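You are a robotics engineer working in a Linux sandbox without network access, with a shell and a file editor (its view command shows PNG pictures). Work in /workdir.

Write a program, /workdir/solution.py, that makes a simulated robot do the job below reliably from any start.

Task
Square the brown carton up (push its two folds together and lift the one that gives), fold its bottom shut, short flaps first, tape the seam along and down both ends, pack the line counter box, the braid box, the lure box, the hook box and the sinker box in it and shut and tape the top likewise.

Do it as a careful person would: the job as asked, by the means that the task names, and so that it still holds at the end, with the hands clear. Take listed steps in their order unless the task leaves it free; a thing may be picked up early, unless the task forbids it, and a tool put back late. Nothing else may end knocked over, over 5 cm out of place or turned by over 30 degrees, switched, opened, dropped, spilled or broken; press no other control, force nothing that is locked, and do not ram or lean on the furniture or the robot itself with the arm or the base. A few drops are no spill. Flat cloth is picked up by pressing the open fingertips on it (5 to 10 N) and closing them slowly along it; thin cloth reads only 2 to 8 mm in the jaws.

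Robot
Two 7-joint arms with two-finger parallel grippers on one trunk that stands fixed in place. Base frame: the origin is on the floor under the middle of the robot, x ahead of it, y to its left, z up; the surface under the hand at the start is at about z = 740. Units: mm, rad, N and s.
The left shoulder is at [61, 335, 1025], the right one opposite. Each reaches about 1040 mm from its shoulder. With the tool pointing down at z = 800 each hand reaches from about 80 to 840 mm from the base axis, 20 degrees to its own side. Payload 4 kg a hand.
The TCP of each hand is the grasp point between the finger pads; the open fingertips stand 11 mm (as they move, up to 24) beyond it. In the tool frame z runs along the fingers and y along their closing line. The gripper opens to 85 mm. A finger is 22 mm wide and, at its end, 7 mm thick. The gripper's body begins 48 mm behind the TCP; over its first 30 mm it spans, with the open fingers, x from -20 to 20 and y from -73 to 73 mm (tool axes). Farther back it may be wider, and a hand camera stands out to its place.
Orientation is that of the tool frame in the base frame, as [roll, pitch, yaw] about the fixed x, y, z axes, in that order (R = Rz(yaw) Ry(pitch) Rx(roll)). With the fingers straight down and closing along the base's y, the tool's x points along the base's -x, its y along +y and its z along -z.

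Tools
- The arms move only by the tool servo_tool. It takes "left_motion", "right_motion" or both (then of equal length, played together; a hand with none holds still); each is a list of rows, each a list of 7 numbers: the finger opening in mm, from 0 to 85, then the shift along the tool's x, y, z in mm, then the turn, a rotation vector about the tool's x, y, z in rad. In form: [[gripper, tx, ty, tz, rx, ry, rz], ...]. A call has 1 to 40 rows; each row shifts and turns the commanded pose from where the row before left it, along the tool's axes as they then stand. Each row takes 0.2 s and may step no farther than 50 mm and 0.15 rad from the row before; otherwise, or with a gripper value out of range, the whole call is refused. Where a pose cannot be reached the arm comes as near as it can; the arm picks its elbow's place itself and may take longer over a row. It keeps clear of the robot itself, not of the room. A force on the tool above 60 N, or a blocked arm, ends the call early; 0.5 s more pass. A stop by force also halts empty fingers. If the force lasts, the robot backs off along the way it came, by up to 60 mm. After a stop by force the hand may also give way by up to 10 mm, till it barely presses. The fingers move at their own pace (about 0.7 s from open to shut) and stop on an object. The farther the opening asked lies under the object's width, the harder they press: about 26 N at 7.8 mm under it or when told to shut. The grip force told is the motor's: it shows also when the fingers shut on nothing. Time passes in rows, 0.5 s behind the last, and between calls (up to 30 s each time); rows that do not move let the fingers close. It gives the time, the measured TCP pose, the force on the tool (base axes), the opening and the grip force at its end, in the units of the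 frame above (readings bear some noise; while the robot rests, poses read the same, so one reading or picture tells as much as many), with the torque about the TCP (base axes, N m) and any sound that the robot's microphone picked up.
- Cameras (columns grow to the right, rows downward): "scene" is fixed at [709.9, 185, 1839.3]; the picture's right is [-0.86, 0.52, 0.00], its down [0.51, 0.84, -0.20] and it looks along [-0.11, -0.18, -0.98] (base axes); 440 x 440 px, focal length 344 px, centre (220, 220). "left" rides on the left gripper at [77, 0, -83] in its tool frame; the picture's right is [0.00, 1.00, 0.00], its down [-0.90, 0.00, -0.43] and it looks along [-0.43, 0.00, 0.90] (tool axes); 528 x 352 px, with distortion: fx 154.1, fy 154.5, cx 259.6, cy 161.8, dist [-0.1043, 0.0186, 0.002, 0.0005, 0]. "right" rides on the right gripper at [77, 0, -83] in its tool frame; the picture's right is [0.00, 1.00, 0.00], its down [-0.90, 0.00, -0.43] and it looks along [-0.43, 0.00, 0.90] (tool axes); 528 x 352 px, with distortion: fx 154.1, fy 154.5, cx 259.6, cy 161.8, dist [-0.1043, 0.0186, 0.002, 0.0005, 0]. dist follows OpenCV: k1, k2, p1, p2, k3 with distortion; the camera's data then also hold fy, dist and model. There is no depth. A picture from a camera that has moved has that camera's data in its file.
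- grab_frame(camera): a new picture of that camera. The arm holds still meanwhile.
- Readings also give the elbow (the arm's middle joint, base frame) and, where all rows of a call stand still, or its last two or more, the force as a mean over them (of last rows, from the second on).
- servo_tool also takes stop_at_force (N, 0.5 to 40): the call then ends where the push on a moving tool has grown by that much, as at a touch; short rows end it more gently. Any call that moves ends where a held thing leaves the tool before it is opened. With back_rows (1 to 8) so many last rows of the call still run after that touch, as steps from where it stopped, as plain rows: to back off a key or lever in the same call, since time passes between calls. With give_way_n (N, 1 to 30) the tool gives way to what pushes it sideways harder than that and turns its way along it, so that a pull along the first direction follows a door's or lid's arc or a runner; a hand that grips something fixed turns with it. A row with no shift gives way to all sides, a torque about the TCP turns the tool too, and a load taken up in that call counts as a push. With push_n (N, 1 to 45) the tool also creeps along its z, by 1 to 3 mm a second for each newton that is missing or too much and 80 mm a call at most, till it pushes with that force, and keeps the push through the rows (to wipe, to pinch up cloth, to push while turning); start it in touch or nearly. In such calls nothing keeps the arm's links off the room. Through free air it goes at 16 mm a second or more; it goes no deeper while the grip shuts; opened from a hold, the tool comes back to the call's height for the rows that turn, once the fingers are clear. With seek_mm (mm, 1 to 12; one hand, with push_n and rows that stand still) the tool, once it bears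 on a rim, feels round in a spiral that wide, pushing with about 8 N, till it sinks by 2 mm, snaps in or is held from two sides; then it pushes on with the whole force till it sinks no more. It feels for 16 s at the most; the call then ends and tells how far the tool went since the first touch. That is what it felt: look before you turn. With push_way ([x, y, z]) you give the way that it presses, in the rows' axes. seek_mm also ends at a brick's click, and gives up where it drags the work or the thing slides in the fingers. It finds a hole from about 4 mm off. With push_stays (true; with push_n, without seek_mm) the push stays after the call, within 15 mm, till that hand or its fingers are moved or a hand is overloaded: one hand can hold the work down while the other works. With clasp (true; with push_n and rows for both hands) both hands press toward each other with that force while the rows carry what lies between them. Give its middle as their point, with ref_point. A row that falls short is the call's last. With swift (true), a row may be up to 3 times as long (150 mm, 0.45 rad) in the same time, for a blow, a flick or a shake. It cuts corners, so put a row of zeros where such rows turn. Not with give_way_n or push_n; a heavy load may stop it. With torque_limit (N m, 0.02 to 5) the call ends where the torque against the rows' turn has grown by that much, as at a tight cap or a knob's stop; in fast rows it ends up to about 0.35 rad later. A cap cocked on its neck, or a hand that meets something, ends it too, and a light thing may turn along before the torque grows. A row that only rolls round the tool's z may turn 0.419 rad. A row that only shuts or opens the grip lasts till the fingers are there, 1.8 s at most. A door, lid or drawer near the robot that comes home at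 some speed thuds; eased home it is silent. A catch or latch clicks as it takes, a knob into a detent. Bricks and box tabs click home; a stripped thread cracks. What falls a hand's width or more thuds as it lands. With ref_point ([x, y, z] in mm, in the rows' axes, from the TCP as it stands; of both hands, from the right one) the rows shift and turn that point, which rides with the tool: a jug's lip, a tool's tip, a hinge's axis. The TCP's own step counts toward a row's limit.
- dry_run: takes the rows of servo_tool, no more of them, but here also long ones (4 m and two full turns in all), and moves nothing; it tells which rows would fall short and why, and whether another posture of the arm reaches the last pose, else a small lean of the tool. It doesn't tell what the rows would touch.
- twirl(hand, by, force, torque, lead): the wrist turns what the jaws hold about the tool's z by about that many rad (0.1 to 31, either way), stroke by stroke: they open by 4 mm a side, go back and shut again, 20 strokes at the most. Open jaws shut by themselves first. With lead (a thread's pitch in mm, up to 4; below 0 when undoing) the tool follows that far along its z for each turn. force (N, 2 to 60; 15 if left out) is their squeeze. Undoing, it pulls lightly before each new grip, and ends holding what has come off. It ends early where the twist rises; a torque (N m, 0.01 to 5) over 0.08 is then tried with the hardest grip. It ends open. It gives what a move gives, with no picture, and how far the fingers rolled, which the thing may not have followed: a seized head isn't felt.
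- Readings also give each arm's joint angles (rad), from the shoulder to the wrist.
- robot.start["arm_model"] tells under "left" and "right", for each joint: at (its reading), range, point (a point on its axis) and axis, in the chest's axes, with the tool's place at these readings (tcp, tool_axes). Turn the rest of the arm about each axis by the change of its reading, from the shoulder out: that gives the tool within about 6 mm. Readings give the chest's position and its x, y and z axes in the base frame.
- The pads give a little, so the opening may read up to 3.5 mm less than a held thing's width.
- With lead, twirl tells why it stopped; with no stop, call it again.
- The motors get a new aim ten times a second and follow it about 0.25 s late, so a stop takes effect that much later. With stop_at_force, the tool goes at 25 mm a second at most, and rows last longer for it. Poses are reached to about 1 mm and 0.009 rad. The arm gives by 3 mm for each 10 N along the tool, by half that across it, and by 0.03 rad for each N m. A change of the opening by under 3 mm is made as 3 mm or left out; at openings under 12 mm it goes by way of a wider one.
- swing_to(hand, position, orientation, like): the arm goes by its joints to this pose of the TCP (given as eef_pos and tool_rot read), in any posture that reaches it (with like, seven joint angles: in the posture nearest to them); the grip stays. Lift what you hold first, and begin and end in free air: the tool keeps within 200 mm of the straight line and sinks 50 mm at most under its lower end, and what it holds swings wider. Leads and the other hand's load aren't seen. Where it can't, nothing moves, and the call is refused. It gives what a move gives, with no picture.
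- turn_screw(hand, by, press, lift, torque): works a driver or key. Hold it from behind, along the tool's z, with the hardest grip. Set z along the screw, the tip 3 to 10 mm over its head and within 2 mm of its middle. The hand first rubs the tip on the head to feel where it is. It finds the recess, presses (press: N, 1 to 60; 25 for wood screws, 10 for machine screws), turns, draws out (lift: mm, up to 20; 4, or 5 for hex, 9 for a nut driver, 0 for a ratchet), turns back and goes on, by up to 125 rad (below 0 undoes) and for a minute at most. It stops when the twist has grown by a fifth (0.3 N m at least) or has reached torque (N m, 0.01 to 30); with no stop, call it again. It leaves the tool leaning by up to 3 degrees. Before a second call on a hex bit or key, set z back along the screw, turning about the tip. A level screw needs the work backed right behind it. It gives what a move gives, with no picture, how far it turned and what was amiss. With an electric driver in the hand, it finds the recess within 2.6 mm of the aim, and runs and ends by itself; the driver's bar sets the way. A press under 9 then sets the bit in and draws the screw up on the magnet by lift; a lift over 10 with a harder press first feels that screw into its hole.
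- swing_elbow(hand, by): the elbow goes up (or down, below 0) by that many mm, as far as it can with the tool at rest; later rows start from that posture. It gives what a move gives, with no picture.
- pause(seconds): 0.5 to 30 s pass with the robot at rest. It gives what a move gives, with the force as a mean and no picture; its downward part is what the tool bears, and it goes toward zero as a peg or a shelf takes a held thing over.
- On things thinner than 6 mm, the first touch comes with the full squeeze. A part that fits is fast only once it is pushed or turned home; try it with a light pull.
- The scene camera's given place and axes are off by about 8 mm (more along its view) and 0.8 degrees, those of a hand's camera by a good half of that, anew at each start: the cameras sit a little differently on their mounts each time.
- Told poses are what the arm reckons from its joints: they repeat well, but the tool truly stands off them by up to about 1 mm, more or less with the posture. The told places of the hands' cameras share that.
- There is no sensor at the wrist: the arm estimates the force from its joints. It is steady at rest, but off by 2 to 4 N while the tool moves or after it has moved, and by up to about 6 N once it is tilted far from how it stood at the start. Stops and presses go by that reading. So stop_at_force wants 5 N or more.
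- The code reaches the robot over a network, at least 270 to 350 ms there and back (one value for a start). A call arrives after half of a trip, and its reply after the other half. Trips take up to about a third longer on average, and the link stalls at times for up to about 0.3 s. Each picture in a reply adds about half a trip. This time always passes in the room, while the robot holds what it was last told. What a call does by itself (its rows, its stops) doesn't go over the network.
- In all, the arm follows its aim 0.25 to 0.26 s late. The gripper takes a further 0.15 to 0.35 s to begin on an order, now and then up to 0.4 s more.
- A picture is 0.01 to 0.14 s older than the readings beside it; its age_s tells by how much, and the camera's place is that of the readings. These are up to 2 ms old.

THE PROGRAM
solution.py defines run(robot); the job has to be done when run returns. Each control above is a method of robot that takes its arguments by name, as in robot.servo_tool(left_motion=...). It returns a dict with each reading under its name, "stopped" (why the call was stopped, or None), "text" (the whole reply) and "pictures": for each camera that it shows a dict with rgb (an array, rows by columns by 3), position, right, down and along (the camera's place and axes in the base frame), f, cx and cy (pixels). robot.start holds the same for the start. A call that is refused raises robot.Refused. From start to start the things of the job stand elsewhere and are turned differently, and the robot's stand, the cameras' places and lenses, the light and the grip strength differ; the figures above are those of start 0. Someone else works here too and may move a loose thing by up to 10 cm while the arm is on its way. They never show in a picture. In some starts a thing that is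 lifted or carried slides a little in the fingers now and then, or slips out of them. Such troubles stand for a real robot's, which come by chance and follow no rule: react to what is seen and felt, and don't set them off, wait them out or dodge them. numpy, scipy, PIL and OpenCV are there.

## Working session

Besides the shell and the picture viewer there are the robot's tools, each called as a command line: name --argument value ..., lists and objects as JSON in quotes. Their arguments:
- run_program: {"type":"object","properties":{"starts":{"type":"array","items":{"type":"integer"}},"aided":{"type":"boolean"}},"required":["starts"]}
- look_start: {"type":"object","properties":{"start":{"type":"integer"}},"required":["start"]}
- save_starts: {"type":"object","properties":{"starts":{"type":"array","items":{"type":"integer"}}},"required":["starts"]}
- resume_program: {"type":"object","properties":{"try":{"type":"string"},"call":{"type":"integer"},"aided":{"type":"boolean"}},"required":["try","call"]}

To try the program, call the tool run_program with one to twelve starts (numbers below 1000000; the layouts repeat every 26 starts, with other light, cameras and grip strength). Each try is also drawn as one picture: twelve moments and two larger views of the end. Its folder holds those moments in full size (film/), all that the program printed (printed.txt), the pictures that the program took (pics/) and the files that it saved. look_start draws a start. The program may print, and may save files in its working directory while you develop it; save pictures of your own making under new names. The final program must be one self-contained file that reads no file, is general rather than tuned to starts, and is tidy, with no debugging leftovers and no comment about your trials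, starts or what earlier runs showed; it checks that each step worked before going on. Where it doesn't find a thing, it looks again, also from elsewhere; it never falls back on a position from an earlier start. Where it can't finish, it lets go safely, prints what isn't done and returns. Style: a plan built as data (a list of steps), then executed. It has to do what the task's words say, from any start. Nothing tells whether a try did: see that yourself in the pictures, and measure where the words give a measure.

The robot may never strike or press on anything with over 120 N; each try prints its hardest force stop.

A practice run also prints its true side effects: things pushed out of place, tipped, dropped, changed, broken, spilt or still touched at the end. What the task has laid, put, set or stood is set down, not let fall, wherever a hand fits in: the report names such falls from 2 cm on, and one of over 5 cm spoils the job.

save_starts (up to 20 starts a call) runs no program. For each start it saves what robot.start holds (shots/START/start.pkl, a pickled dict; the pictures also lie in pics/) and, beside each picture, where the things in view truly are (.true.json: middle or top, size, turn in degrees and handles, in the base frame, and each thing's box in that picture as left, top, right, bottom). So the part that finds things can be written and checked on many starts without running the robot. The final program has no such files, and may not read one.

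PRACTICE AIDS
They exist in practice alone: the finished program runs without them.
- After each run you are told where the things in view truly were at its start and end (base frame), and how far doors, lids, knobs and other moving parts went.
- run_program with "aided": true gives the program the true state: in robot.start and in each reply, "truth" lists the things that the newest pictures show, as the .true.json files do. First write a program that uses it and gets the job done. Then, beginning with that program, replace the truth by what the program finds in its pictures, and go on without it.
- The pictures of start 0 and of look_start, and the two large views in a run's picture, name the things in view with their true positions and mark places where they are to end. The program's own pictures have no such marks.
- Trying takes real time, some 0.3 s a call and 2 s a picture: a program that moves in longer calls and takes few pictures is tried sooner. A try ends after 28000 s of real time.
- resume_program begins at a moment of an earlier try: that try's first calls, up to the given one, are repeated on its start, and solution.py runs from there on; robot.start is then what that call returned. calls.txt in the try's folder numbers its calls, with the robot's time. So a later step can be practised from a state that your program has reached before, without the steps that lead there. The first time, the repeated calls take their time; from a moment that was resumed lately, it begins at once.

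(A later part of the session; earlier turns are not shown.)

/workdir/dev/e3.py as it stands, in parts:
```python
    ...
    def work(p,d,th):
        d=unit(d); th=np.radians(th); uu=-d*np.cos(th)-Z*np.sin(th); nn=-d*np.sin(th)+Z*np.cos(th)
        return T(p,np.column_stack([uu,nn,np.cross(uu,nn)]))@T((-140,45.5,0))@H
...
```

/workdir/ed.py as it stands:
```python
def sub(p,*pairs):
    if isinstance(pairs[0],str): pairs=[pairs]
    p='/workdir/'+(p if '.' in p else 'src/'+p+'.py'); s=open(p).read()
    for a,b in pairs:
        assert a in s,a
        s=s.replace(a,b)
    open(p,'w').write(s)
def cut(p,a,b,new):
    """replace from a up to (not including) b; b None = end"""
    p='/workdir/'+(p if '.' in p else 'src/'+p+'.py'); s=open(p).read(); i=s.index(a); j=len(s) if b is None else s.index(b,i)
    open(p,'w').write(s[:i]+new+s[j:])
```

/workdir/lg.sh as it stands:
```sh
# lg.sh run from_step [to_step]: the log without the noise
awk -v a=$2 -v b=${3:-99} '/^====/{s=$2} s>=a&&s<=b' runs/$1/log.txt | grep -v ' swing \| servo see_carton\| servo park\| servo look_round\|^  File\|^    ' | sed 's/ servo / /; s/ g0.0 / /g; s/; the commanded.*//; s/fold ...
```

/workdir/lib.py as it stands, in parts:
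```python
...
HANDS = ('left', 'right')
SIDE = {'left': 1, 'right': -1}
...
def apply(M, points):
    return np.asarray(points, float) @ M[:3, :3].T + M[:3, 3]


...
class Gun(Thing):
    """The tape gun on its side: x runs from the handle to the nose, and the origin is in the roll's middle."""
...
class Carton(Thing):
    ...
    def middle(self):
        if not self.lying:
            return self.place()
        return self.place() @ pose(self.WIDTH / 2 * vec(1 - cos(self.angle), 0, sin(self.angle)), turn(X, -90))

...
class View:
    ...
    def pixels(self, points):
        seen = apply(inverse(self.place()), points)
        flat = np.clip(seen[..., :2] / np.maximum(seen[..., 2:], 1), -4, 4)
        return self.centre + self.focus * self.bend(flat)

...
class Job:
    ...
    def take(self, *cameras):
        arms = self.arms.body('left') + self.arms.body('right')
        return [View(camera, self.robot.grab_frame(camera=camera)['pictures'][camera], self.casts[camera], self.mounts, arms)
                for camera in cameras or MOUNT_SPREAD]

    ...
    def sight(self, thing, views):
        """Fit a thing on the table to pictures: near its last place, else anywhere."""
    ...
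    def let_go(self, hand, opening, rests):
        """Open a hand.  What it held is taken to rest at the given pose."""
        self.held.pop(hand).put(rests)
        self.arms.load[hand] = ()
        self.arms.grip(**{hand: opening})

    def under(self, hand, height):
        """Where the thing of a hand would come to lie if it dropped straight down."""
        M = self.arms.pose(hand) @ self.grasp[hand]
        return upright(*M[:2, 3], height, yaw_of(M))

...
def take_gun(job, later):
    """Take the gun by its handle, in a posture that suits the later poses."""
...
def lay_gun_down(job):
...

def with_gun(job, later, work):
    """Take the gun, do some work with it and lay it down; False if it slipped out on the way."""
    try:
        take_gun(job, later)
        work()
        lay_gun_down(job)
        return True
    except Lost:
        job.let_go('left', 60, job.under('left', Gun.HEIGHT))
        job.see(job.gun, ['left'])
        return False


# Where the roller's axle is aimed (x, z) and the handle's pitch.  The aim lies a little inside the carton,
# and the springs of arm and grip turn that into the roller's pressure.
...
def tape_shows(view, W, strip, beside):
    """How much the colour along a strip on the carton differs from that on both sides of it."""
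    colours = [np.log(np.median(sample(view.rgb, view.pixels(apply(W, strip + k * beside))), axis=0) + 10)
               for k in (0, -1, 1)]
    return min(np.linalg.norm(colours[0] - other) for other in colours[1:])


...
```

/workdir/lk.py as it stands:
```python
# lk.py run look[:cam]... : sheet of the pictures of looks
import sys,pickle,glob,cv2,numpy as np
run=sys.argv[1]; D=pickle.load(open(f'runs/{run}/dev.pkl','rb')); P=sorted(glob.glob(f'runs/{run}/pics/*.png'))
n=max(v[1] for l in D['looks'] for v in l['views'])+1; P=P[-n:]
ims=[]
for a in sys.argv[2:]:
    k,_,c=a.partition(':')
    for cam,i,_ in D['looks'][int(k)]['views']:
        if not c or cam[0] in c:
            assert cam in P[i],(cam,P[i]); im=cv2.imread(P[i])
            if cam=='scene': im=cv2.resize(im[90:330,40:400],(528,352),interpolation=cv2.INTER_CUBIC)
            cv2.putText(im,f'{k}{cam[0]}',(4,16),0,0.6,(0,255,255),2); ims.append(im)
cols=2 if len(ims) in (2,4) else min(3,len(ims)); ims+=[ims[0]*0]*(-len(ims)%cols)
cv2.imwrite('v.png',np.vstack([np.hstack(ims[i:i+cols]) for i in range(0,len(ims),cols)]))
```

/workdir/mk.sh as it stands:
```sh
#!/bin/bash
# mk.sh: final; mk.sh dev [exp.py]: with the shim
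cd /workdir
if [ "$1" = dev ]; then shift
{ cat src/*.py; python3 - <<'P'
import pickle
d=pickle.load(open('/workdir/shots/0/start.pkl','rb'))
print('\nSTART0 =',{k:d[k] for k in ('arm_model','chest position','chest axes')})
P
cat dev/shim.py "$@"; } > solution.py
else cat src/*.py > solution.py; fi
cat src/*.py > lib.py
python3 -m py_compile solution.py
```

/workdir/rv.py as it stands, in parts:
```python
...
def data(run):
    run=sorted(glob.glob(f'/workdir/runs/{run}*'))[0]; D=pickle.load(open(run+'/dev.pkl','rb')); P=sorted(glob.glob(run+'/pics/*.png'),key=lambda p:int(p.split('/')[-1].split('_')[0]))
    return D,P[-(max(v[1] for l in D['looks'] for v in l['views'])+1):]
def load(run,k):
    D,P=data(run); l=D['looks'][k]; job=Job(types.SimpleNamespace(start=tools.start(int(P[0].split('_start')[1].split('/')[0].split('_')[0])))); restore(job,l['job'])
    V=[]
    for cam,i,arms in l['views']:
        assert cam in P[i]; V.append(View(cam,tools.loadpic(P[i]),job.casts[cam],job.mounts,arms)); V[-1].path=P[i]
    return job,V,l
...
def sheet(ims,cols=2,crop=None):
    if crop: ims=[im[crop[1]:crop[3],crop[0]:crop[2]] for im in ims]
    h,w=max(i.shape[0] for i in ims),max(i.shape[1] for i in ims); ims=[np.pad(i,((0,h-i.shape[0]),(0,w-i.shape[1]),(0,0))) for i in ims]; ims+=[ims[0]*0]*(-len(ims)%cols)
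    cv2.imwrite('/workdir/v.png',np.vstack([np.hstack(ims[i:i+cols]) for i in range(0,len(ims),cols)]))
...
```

run_program --starts '[11,21,3,24]' --aided true

```text
start 11: the program ran to its end; ended at 1377 s after 633 calls; force stops 0; side effects: none; picture: runs/050_start11/film.png
truly, at the start (base frame, mm): line counter box middle [621.0, -297.0, 760.0], turned -73.0 degrees; brown carton inside top [709.0, 170.0, 818.0], turned -140.0 degrees; braid box middle [675.0, -180.0, 758.0], turned -44.0 degrees; lure box middle [551.0, -141.0, 754.0], turned -142.0 degrees; hook box middle [462.0, -108.0, 752.0], turned -120.0 degrees; sinker box middle [440.0, -23.0, 754.0], turned 41.0 degrees; brown carton back bottom flap middle [566.0, 108.0, 751.0], turned to 0.0 degrees (shut 90.0, open 0.0); brown carton front bottom flap middle [681.0, 204.0, 742.0], turned to 0.0 degrees (shut 90.0, open 0.0); brown carton back wall middle [622.0, 40.0, 751.0], turned to 178.0 degrees (shut 90.0, open 0.0); brown carton left bottom flap middle [710.0, 223.0, 748.0], turned to 0.0 degrees (shut 90.0, open 0.0); brown carton left wall middle [765.0, 158.0, 748.0], turned to 2.0 degrees (shut 90.0, open 0.0); brown carton back top flap middle [679.0, -29.0, 751.0], turned to 0.0 degrees (shut 90.0, open 0.0); brown carton front top flap middle [794.0, 67.0, 742.0], turned to 0.0 degrees (shut 90.0, open 0.0); brown carton left top flap middle [819.0, 92.0, 748.0], turned to 0.0 degrees (shut 90.0, open 0.0)
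truly, at the end (base frame, mm): 
truly, parts that move: brown carton back bottom flap turns from 90 (shut) to 0 (open) degrees: 0 at the start, -2.6 to 90.3 on the way, 90 at the end; brown carton front bottom flap turns from 90 (shut) to 0 (open) degrees: 0 at the start, 0 to 90.5 on the way, 90 at the end; brown carton back wall turns from 90 (shut) to 0 (open) degrees: 178 at the start, 45 to 178 on the way, 92.3 at the end; brown carton left bottom flap turns from 90 (shut) to 0 (open) degrees: 0 at the start, 0 to 135.9 on the way, 89.7 at the end; brown carton left wall turns from 90 (shut) to 0 (open) degrees: 2 at the start, 2 to 135 on the way, 87.7 at the end; brown carton back top flap turns from 90 (shut) to 0 (open) degrees: 0 at the start, -4.5 to 90.6 on the way, 90.2 at the end; brown carton front top flap turns from 90 (shut) to 0 (open) degrees: 0 at the start, -0.1 to 90.3 on the way, 90.3 at the end; brown carton left top flap turns from 90 (shut) to 0 (open) degrees: 0 at the start, 0 to 129.6 on the way, 90 at the end
done 18

start 21: the program ran to its end; ended at 1458 s after 684 calls; force stops 0; side effects: none; picture: runs/050_start21/film.png
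truly, at the start (base frame, mm): line counter box middle [712.0, -216.0, 760.0], turned -172.0 degrees; brown carton inside top [706.0, 228.0, 818.0], turned -124.0 degrees; braid box middle [526.0, -150.0, 758.0], turned -156.0 degrees; lure box middle [412.0, -72.0, 754.0], turned -46.0 degrees; hook box middle [656.0, -125.0, 752.0], turned -61.0 degrees; sinker box middle [475.0, -24.0, 754.0], turned 46.0 degrees; brown carton back bottom flap middle [586.0, 127.0, 751.0], turned to 0.0 degrees (shut 90.0, open 0.0); brown carton back wall middle [660.0, 78.0, 751.0], turned to 178.0 degrees (shut 90.0, open 0.0); brown carton front bottom flap middle [670.0, 252.0, 742.0], turned to 0.0 degrees (shut 90.0, open 0.0); brown carton back top flap middle [734.0, 29.0, 751.0], turned to 0.0 degrees (shut 90.0, open 0.0); brown carton left bottom flap middle [692.0, 279.0, 748.0], turned to 0.0 degrees (shut 90.0, open 0.0); brown carton left wall middle [763.0, 232.0, 748.0], turned to 2.0 degrees (shut 90.0, open 0.0)
truly, at the end (base frame, mm): brown carton middle [740.0, 75.0, 792.0], turned -92.0 degrees
truly, parts that move: brown carton back bottom flap turns from 90 (shut) to 0 (open) degrees: 0 at the start, -2.6 to 90.3 on the way, 90 at the end; brown carton back wall turns from 90 (shut) to 0 (open) degrees: 178 at the start, 45 to 178 on the way, 92.2 at the end; brown carton front bottom flap turns from 90 (shut) to 0 (open) degrees: 0 at the start, 0 to 90.3 on the way, 90 at the end; brown carton back top flap turns from 90 (shut) to 0 (open) degrees: 0 at the start, -2.2 to 90.6 on the way, 89.5 at the end; brown carton left bottom flap turns from 90 (shut) to 0 (open) degrees: 0 at the start, 0 to 135.8 on the way, 89.7 at the end; brown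 carton left wall turns from 90 (shut) to 0 (open) degrees: 2 at the start, 2 to 135 on the way, 87.8 at the end; brown carton left top flap turns from 90 (shut) to 0 (open) degrees: 0 at the start, 0 to 132 on the way, 89.8 at the end; brown carton front top flap turns from 90 (shut) to 0 (open) degrees: 0 at the start, -0.9 to 90.3 on the way, 90.1 at the end
done 18

start 3: the program ran to its end; ended at 1202 s after 537 calls; force stops 0; side effects: pc carton front top is still touched; picture: runs/050_start3/film.png
truly, at the start (base frame, mm): line counter box middle [485.0, -221.0, 760.0], turned -37.0 degrees; brown carton inside top [535.0, 264.0, 818.0], turned -135.0 degrees; braid box middle [423.0, -109.0, 758.0], turned -115.0 degrees; lure box middle [678.0, -30.0, 754.0], turned -95.0 degrees; hook box middle [344.0, -64.0, 752.0], turned -113.0 degrees; sinker box middle [293.0, 20.0, 754.0], turned -136.0 degrees; brown carton left bottom flap middle [532.0, 317.0, 748.0], turned to 0.0 degrees (shut 90.0, open 0.0); brown carton front bottom flap middle [504.0, 295.0, 742.0], turned to 0.0 degrees (shut 90.0, open 0.0); brown carton left wall middle [592.0, 257.0, 748.0], turned to 2.0 degrees (shut 90.0, open 0.0); brown carton back top flap middle [523.0, 63.0, 751.0], turned to 0.0 degrees (shut 90.0, open 0.0); brown carton back wall middle [460.0, 126.0, 751.0], turned to 178.0 degrees (shut 90.0, open 0.0); brown carton left top flap middle [651.0, 196.0, 748.0], turned to 0.0 degrees (shut 90.0, open 0.0); brown carton back bottom flap middle [398.0, 189.0, 751.0], turned to 0.0 degrees (shut 90.0, open 0.0); brown carton front top flap middle [629.0, 169.0, 742.0], turned to 0.0 degrees (shut 90.0, open 0.0)
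truly, at the end (base frame, mm): brown carton middle [599.0, 98.0, 792.0], turned -88.0 degrees; brown carton right top flap middle [523.0, 19.0, 839.0], turned to 90.0 degrees (shut 90.0, open 0.0); brown carton back top flap middle [484.0, 88.0, 843.0], turned to 90.1 degrees (shut 90.0, open 0.0); brown carton right wall middle [525.0, -19.0, 792.0], turned to 87.6 degrees (shut 90.0, open 0.0); brown carton front top flap middle [561.0, 97.0, 843.0], turned to 90.3 degrees (shut 90.0, open 0.0); brown carton back wall middle [446.0, 87.0, 792.0], turned to 92.4 degrees (shut 90.0, open 0.0); brown carton left top flap middle [522.0, 166.0, 839.0], turned to 90.0 degrees (shut 90.0, open 0.0); brown carton left wall middle [519.0, 204.0, 792.0], turned to 87.6 degrees (shut 90.0, open 0.0); red tape gun middle [795.0, 172.0, 786.0], turned -78.0 degrees; carton leaflet middle [814.0, -243.0, 825.0], turned -136.0 degrees
truly, parts that move: brown carton left bottom flap turns from 90 (shut) to 0 (open) degrees: 0 at the start, 0 to 134.3 on the way, 89.7 at the end; brown carton front bottom flap turns from 90 (shut) to 0 (open) degrees: 0 at the start, 0 to 90.8 on the way, 90 at the end; brown carton left wall turns from 90 (shut) to 0 (open) degrees: 2 at the start, 2 to 135 on the way, 87.6 at the end; brown carton back top flap turns from 90 (shut) to 0 (open) degrees: 0 at the start, -4.8 to 90.6 on the way, 90.1 at the end; brown carton back wall turns from 90 (shut) to 0 (open) degrees: 178 at the start, 45 to 178 on the way, 92.4 at the end; brown carton left top flap turns from 90 (shut) to 0 (open) degrees: 0 at the start, 0 to 134.6 on the way, 90 at the end; brown carton back bottom flap turns from 90 (shut) to 0 (open) degrees: 0 at the start, -2.4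 to 90.3 on the way, 90 at the end; brown carton front top flap turns from 90 (shut) to 0 (open) degrees: 0 at the start, -1.3 to 90.3 on the way, 90.3 at the end
FAILED step 16 Trouble('the tape gun is not to be seen')

start 24: the program ran to its end; ended at 1264 s after 579 calls; force stops 0; side effects: none; picture: runs/050_start24/film.png
truly, at the start (base frame, mm): line counter box middle [636.0, -325.0, 760.0], turned 118.0 degrees; brown carton inside top [680.0, 104.0, 818.0], turned -144.0 degrees; braid box middle [737.0, -158.0, 758.0], turned -160.0 degrees; lure box middle [536.0, -224.0, 754.0], turned -34.0 degrees; hook box middle [445.0, -159.0, 752.0], turned 79.0 degrees; sinker box middle [371.0, -100.0, 754.0], turned 133.0 degrees; brown carton back top flap middle [636.0, -92.0, 751.0], turned to 0.0 degrees (shut 90.0, open 0.0); brown carton back wall middle [584.0, -20.0, 751.0], turned to 178.0 degrees (shut 90.0, open 0.0); brown carton back bottom flap middle [533.0, 52.0, 751.0], turned to 0.0 degrees (shut 90.0, open 0.0); brown carton front bottom flap middle [654.0, 140.0, 742.0], turned to 0.0 degrees (shut 90.0, open 0.0); brown carton left bottom flap middle [685.0, 157.0, 748.0], turned to 0.0 degrees (shut 90.0, open 0.0); brown carton front top flap middle [758.0, -5.0, 742.0], turned to 0.0 degrees (shut 90.0, open 0.0)
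truly, at the end (base frame, mm): brown carton middle [679.0, -5.0, 792.0], turned -104.0 degrees; brown carton right wall middle [577.0, -98.0, 792.0], turned to 87.6 degrees (shut 90.0, open 0.0)
truly, parts that move: brown carton back top flap turns from 90 (shut) to 0 (open) degrees: 0 at the start, -4.3 to 90.3 on the way, 90.2 at the end; brown carton back wall turns from 90 (shut) to 0 (open) degrees: 178 at the start, 45 to 178 on the way, 92.4 at the end; brown carton back bottom flap turns from 90 (shut) to 0 (open) degrees: 0 at the start, -2.6 to 90.3 on the way, 90 at the end; brown carton front bottom flap turns from 90 (shut) to 0 (open) degrees: 0 at the start, 0 to 90.4 on the way, 90 at the end; brown carton left bottom flap turns from 90 (shut) to 0 (open) degrees: 0 at the start, 0 to 132.9 on the way, 89.7 at the end; brown carton front top flap turns from 90 (shut) to 0 (open) degrees: 0 at the start, -0.2 to 90.3 on the way, 90.3 at the end; brown carton left wall turns from 90 (shut) to 0 (open) degrees: 2 at the start, 2 to 135 on the way, 87.6 at the end; brown carton left top flap turns from 90 (shut) to 0 (open) degrees: 0 at the start, 0 to 134.1 on the way, 90 at the end
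done 18
```

```bash
cd /workdir; python an.py $(ls runs | tail -1 | cut -c1-3) | grep -v "SEE inside"
```

```text
## 050_start11 done 18
  secs 0:43 1:54 2:26 3:112 4:49 5:56 6:109 7:125 8:61 9:137 10:134 11:57 12:46 13:42 14:62 15:97 16:130 17:24 18:13 refused {}
8| SEE carton #34  1s a0.49  621 49 86 | 88 73 85 77 83 err [ 0.1 -1.1 -0.3] | 0 -17 -5 -13 -7 tilt 0 BAD
9| SEE carton #51  0s a0.50  641 59 83 | 93 2 8 -2 1 err [ 0.1 -1.8 -0.8] | 0 2 9 -2 0 tilt 0 BAD
10| SEE carton #53  0s a0.49  641 59 84 | 93 2 9 -2 1 err [ 0.1 -1.7 -0.7] | 1 2 10 -2 -0 tilt 0 BAD
10| SEE carton #57  1s a0.39  638 60 84 | 92 6 9 3 1 err [ 1.3  1.  -0.4] | -1 6 10 3 0 tilt 0 BAD
## 050_start21 done 18
  secs 0:42 1:54 2:29 3:115 4:46 5:56 6:119 7:129 8:60 9:144 10:136 11:50 12:89 13:42 14:59 15:114 16:134 17:26 18:14 refused {4: 1}
3| 89 186s overbend R 631 18 893 F -1 0 4 g56.0  STOP 20 row 10 (right hand): the held thing left the tool
8| SEE carton #34  1s a0.50  642 66 94 | 88 80 85 75 87 err [-0.5  0.1 -0.2] | 0 -10 -5 -15 -3 tilt 0 BAD
## 050_start24 done 18
  secs 0:42 1:53 2:23 3:107 4:49 5:55 6:97 7:144 8:57 9:76 10:88 11:46 12:46 13:54 14:55 15:105 16:131 17:24 18:12 refused {}
3| 87 176s overbend R 569 -52 886 F 2 1 3 g55.2  STOP 20 row 13 (right hand): the held thing left the tool
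8| SEE carton #34  1s a0.56  587 7 78 | 88 75 84 84 84 err [ 0.8 -1.   0.2] | 0 -15 -6 -6 -6 tilt 0 BAD
11| SEE carton #62  1s a0.45  607 9 77 | 90 3 -0 2 2 err [ 0.9 -3.8  3. ] | -2 3 1 2 1 tilt 0 BAD
16| 537 1183s run_tape R 572 -43 860 F -3 0 18
## 050_start3 FAILED step 16 Trouble('the tape gun is not to be seen')
  secs 0:62 1:0 2:0 3:135 4:52 5:59 6:110 7:129 8:59 9:91 10:80 11:45 12:48 13:44 14:54 15:96 16:136 refused {9: 2}
3| 40 107s pop_open L 652 321 789 F 20 17 2 g50.3 R 378 47 778 F -19 -19 1 g50.3
3| 59 147s overbend R 427 93 896 F 0 -1 -0 g55.5  STOP 20 row 9 (right hand): the held thing left the tool;
15| 470 1007s fold_long_flaps R 503 25 868 F -3 -3 17
16| 522 1181s lay_gun_down L 854 265 1063 F 2 -3 -3  STOP 22 row 19 (left hand): the held thing left the tool; heard: thud
16| SEE tape gun #92 FAIL 1s a9 -0 [938.1 210.6 -50.5]
16| SEE tape gun #93 FAIL 2s a11 -0 [938.1 210.6 -50.5]
16| SEE tape gun #94 FAIL 2s a14 -0 [938.1 210.6 -50.5]
16| SEE tape gun #95 FAIL 2s a14 -0 [938.1 210.6 -50.5]
```

```bash
cd /workdir && bash lg.sh 050_start3 16 | tail -32 | cut -c1-150; python lk.py 050_start3 92:sl 93:sl
```

```text
501 1122s take_gun L 917 187 775 F 2 -2 -1 g21.8  
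  SEE held #88 tape gun [-0.8 -4.8  1.4 -1.8 -0.  -0.5] 74 7 None
503 1128s take_gun L 855 266 925 F 2 -3 -6 g21.8  
505 1134s run_tape L 527 -97 1024 F 1 -3 -5 g21.8  
  SEE carton #89  1s a0.69  522 91 93 | 91 87 85 91 90 err [ 1.1  1.1  0.1] | -1 -3 -0 1 0 tilt 0 
  SEE held #90 tape gun [ 1.7 -4.1  2.1 -2.2  0.1  0. ] 64 2 None
510 1145s run_tape L 522 -1 1058 F 3 -4 0 g21.8   heard: rip, snap, rip, rip, rip
511 1148s run_tape R 390 125 884 F 2 1 -3  
512 1156s run_tape L 509 307 1008 F 2 -4 1 g21.8   heard: rip, rip, rip, rip, rip
513 1158s run_tape R 507 30 879 F 1 1 -3  
514 1161s run_tape R 507 30 860 F -2 -2 11  
  SEE carton #91  1s a0.49  521 91 91 | 93 84 89 92 93 err [-1.1  1.1 -0.3] | 1 -6 -1 2 2 tilt 0 
518 1170s run_tape L 512 347 946 F 2 1 -6 g21.8   heard: rip, rip, rip, snap, rip
519 1173s run_tape L 512 328 961 F 0 0 -5 g21.8   heard: snap
520 1175s run_tape L 511 351 1018 F 2 -3 -6 g21.8  
522 1181s lay_gun_down L 854 265 1063 F 2 -3 -3  STOP 22 stopped in row 19 (left hand): the held thing left the tool; heard: thud
523 1183s let_go L 854 264 1063 F 2 -3 -3 g60.7  
  SEE tape gun #92 FAIL 1s a9 -0 [938.1 210.6 -50.5] 
527 1189s see L 622 507 986 F 1 -3 -3 g60.7  
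  SEE tape gun #93 FAIL 2s a11 -0 [938.1 210.6 -50.5] 
531 1195s see L 551 440 985 F 1 -4 -2 g60.7  
  SEE tape gun #94 FAIL 2s a14 -0 [938.1 210.6 -50.5] 
535 1200s see L 482 370 986 F 1 -3 -2 g60.7  
  SEE tape gun #95 FAIL 2s a14 -0 [938.1 210.6 -50.5] 
Traceback (most recent call last):
<run_path>.Lost: the left hand has lost what it held

During handling of the above exception, another exception occurred:

Traceback (most recent call last):
<run_path>.Trouble: the tape gun is not to be seen
```

View /workdir/v.png

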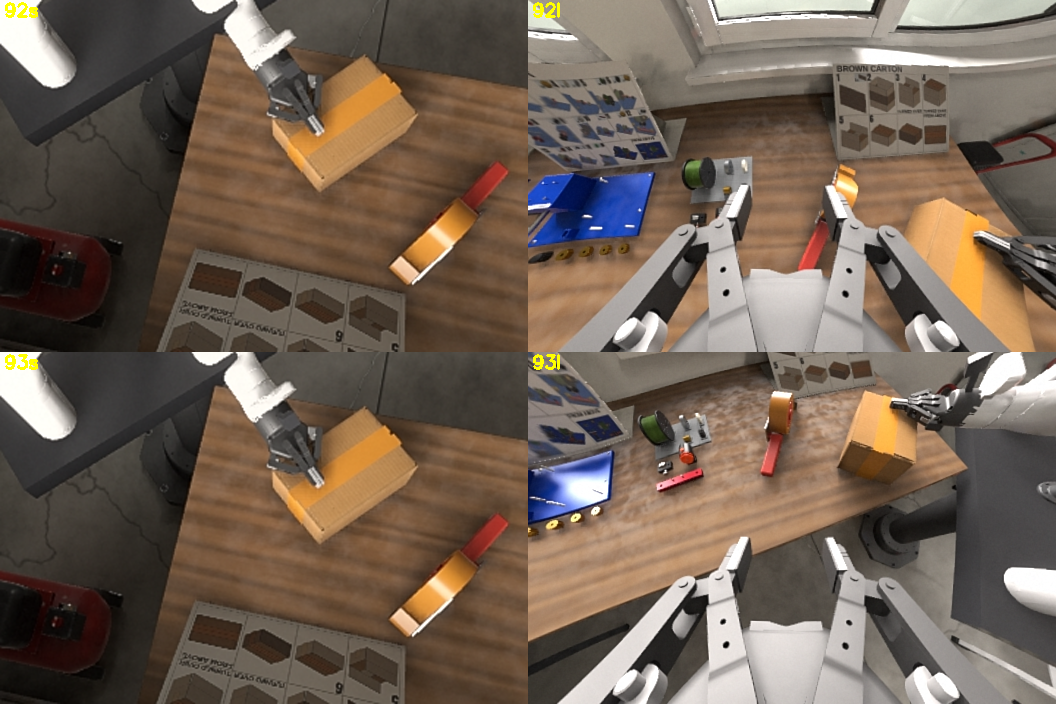

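```bash
cd /workdir; cat > z.py <<'E'
from rv import *
ims=[]
for r in ('050_start11','050_start21','050_start24'):
    D,P=data(r); k=[i for i,l in enumerate(D['looks']) if l['step']==16][-1]; job,V,l=load(r,k); W=job.carton.middle()
    for v in V:
        c=v.pixels(apply(W,(0,0,20))).astype(int); im=cv2.imread(v.path); im=np.pad(im,((100,100),(100,100),(0,0)))[c[1]+20:c[1]+200,c[0]+10:c[0]+190]; ims.append(cv2.resize(im,None,fx=2.5,fy=2.5,interpolation=cv2.INTER_CUBIC))
    print([ [round(tape_shows(v,W,s,48*Y),2) for s in (np.array([(SIDE[h]*114,y,z) for y in range(-12,13,4) for z in range(12,26,3)]),np.array([(SIDE[h]*x,y,54) for y in (-15,-10,10,15) for x in range(10,80,8)]))] for h,v in zip(HANDS,V)])
sheet([ims[i] for i in (0,2,4,1,3,5)],3)
E
python z.py
```

```text
[[np.float32(0.4), np.float32(0.33)], [np.float32(0.35), np.float32(0.4)]]
[[np.float32(0.38), np.float32(0.96)], [np.float32(0.29), np.float32(0.33)]]
[[np.float32(0.42), np.float32(0.4)], [np.float32(0.48), np.float32(0.41)]]
```

View /workdir/v.png

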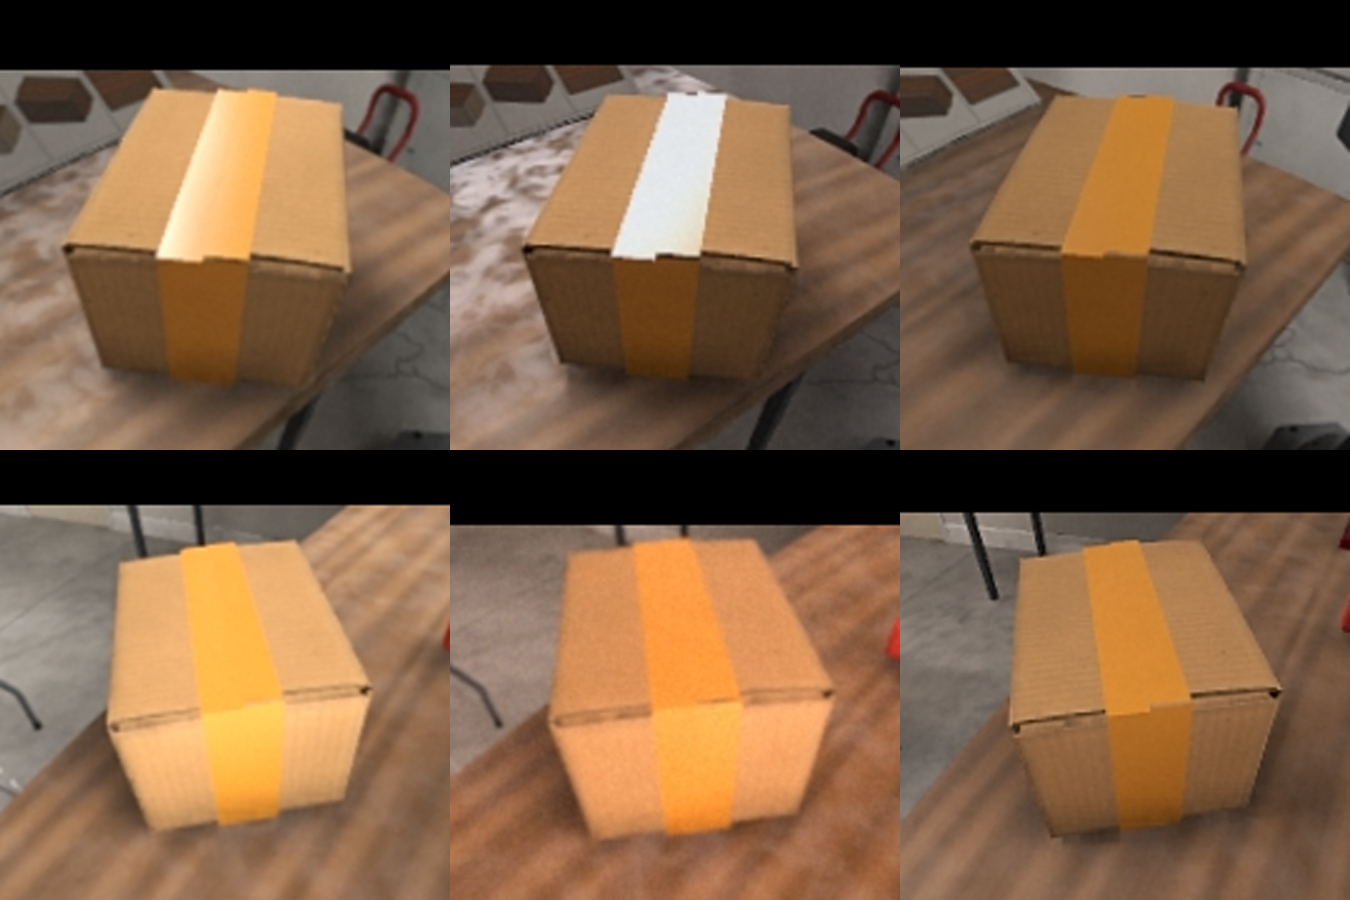

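```bash
cd /workdir && python - <<'E'
from ed import *
cut('70_shut','def with_gun(job','# Where the roller','''def with_gun(job, later, work):
    """Take the gun, do some work with it and lay it down, unless it slips out on the way."""
    try:
        take_gun(job, later)
        work()
        lay_gun_down(job)
    except Lost:
        job.let_go('left', 60, job.under('left', Gun.HEIGHT))
        job.sight(job.gun, job.take())


''')
E
./mk.sh dev
```

```text
(no output)
```

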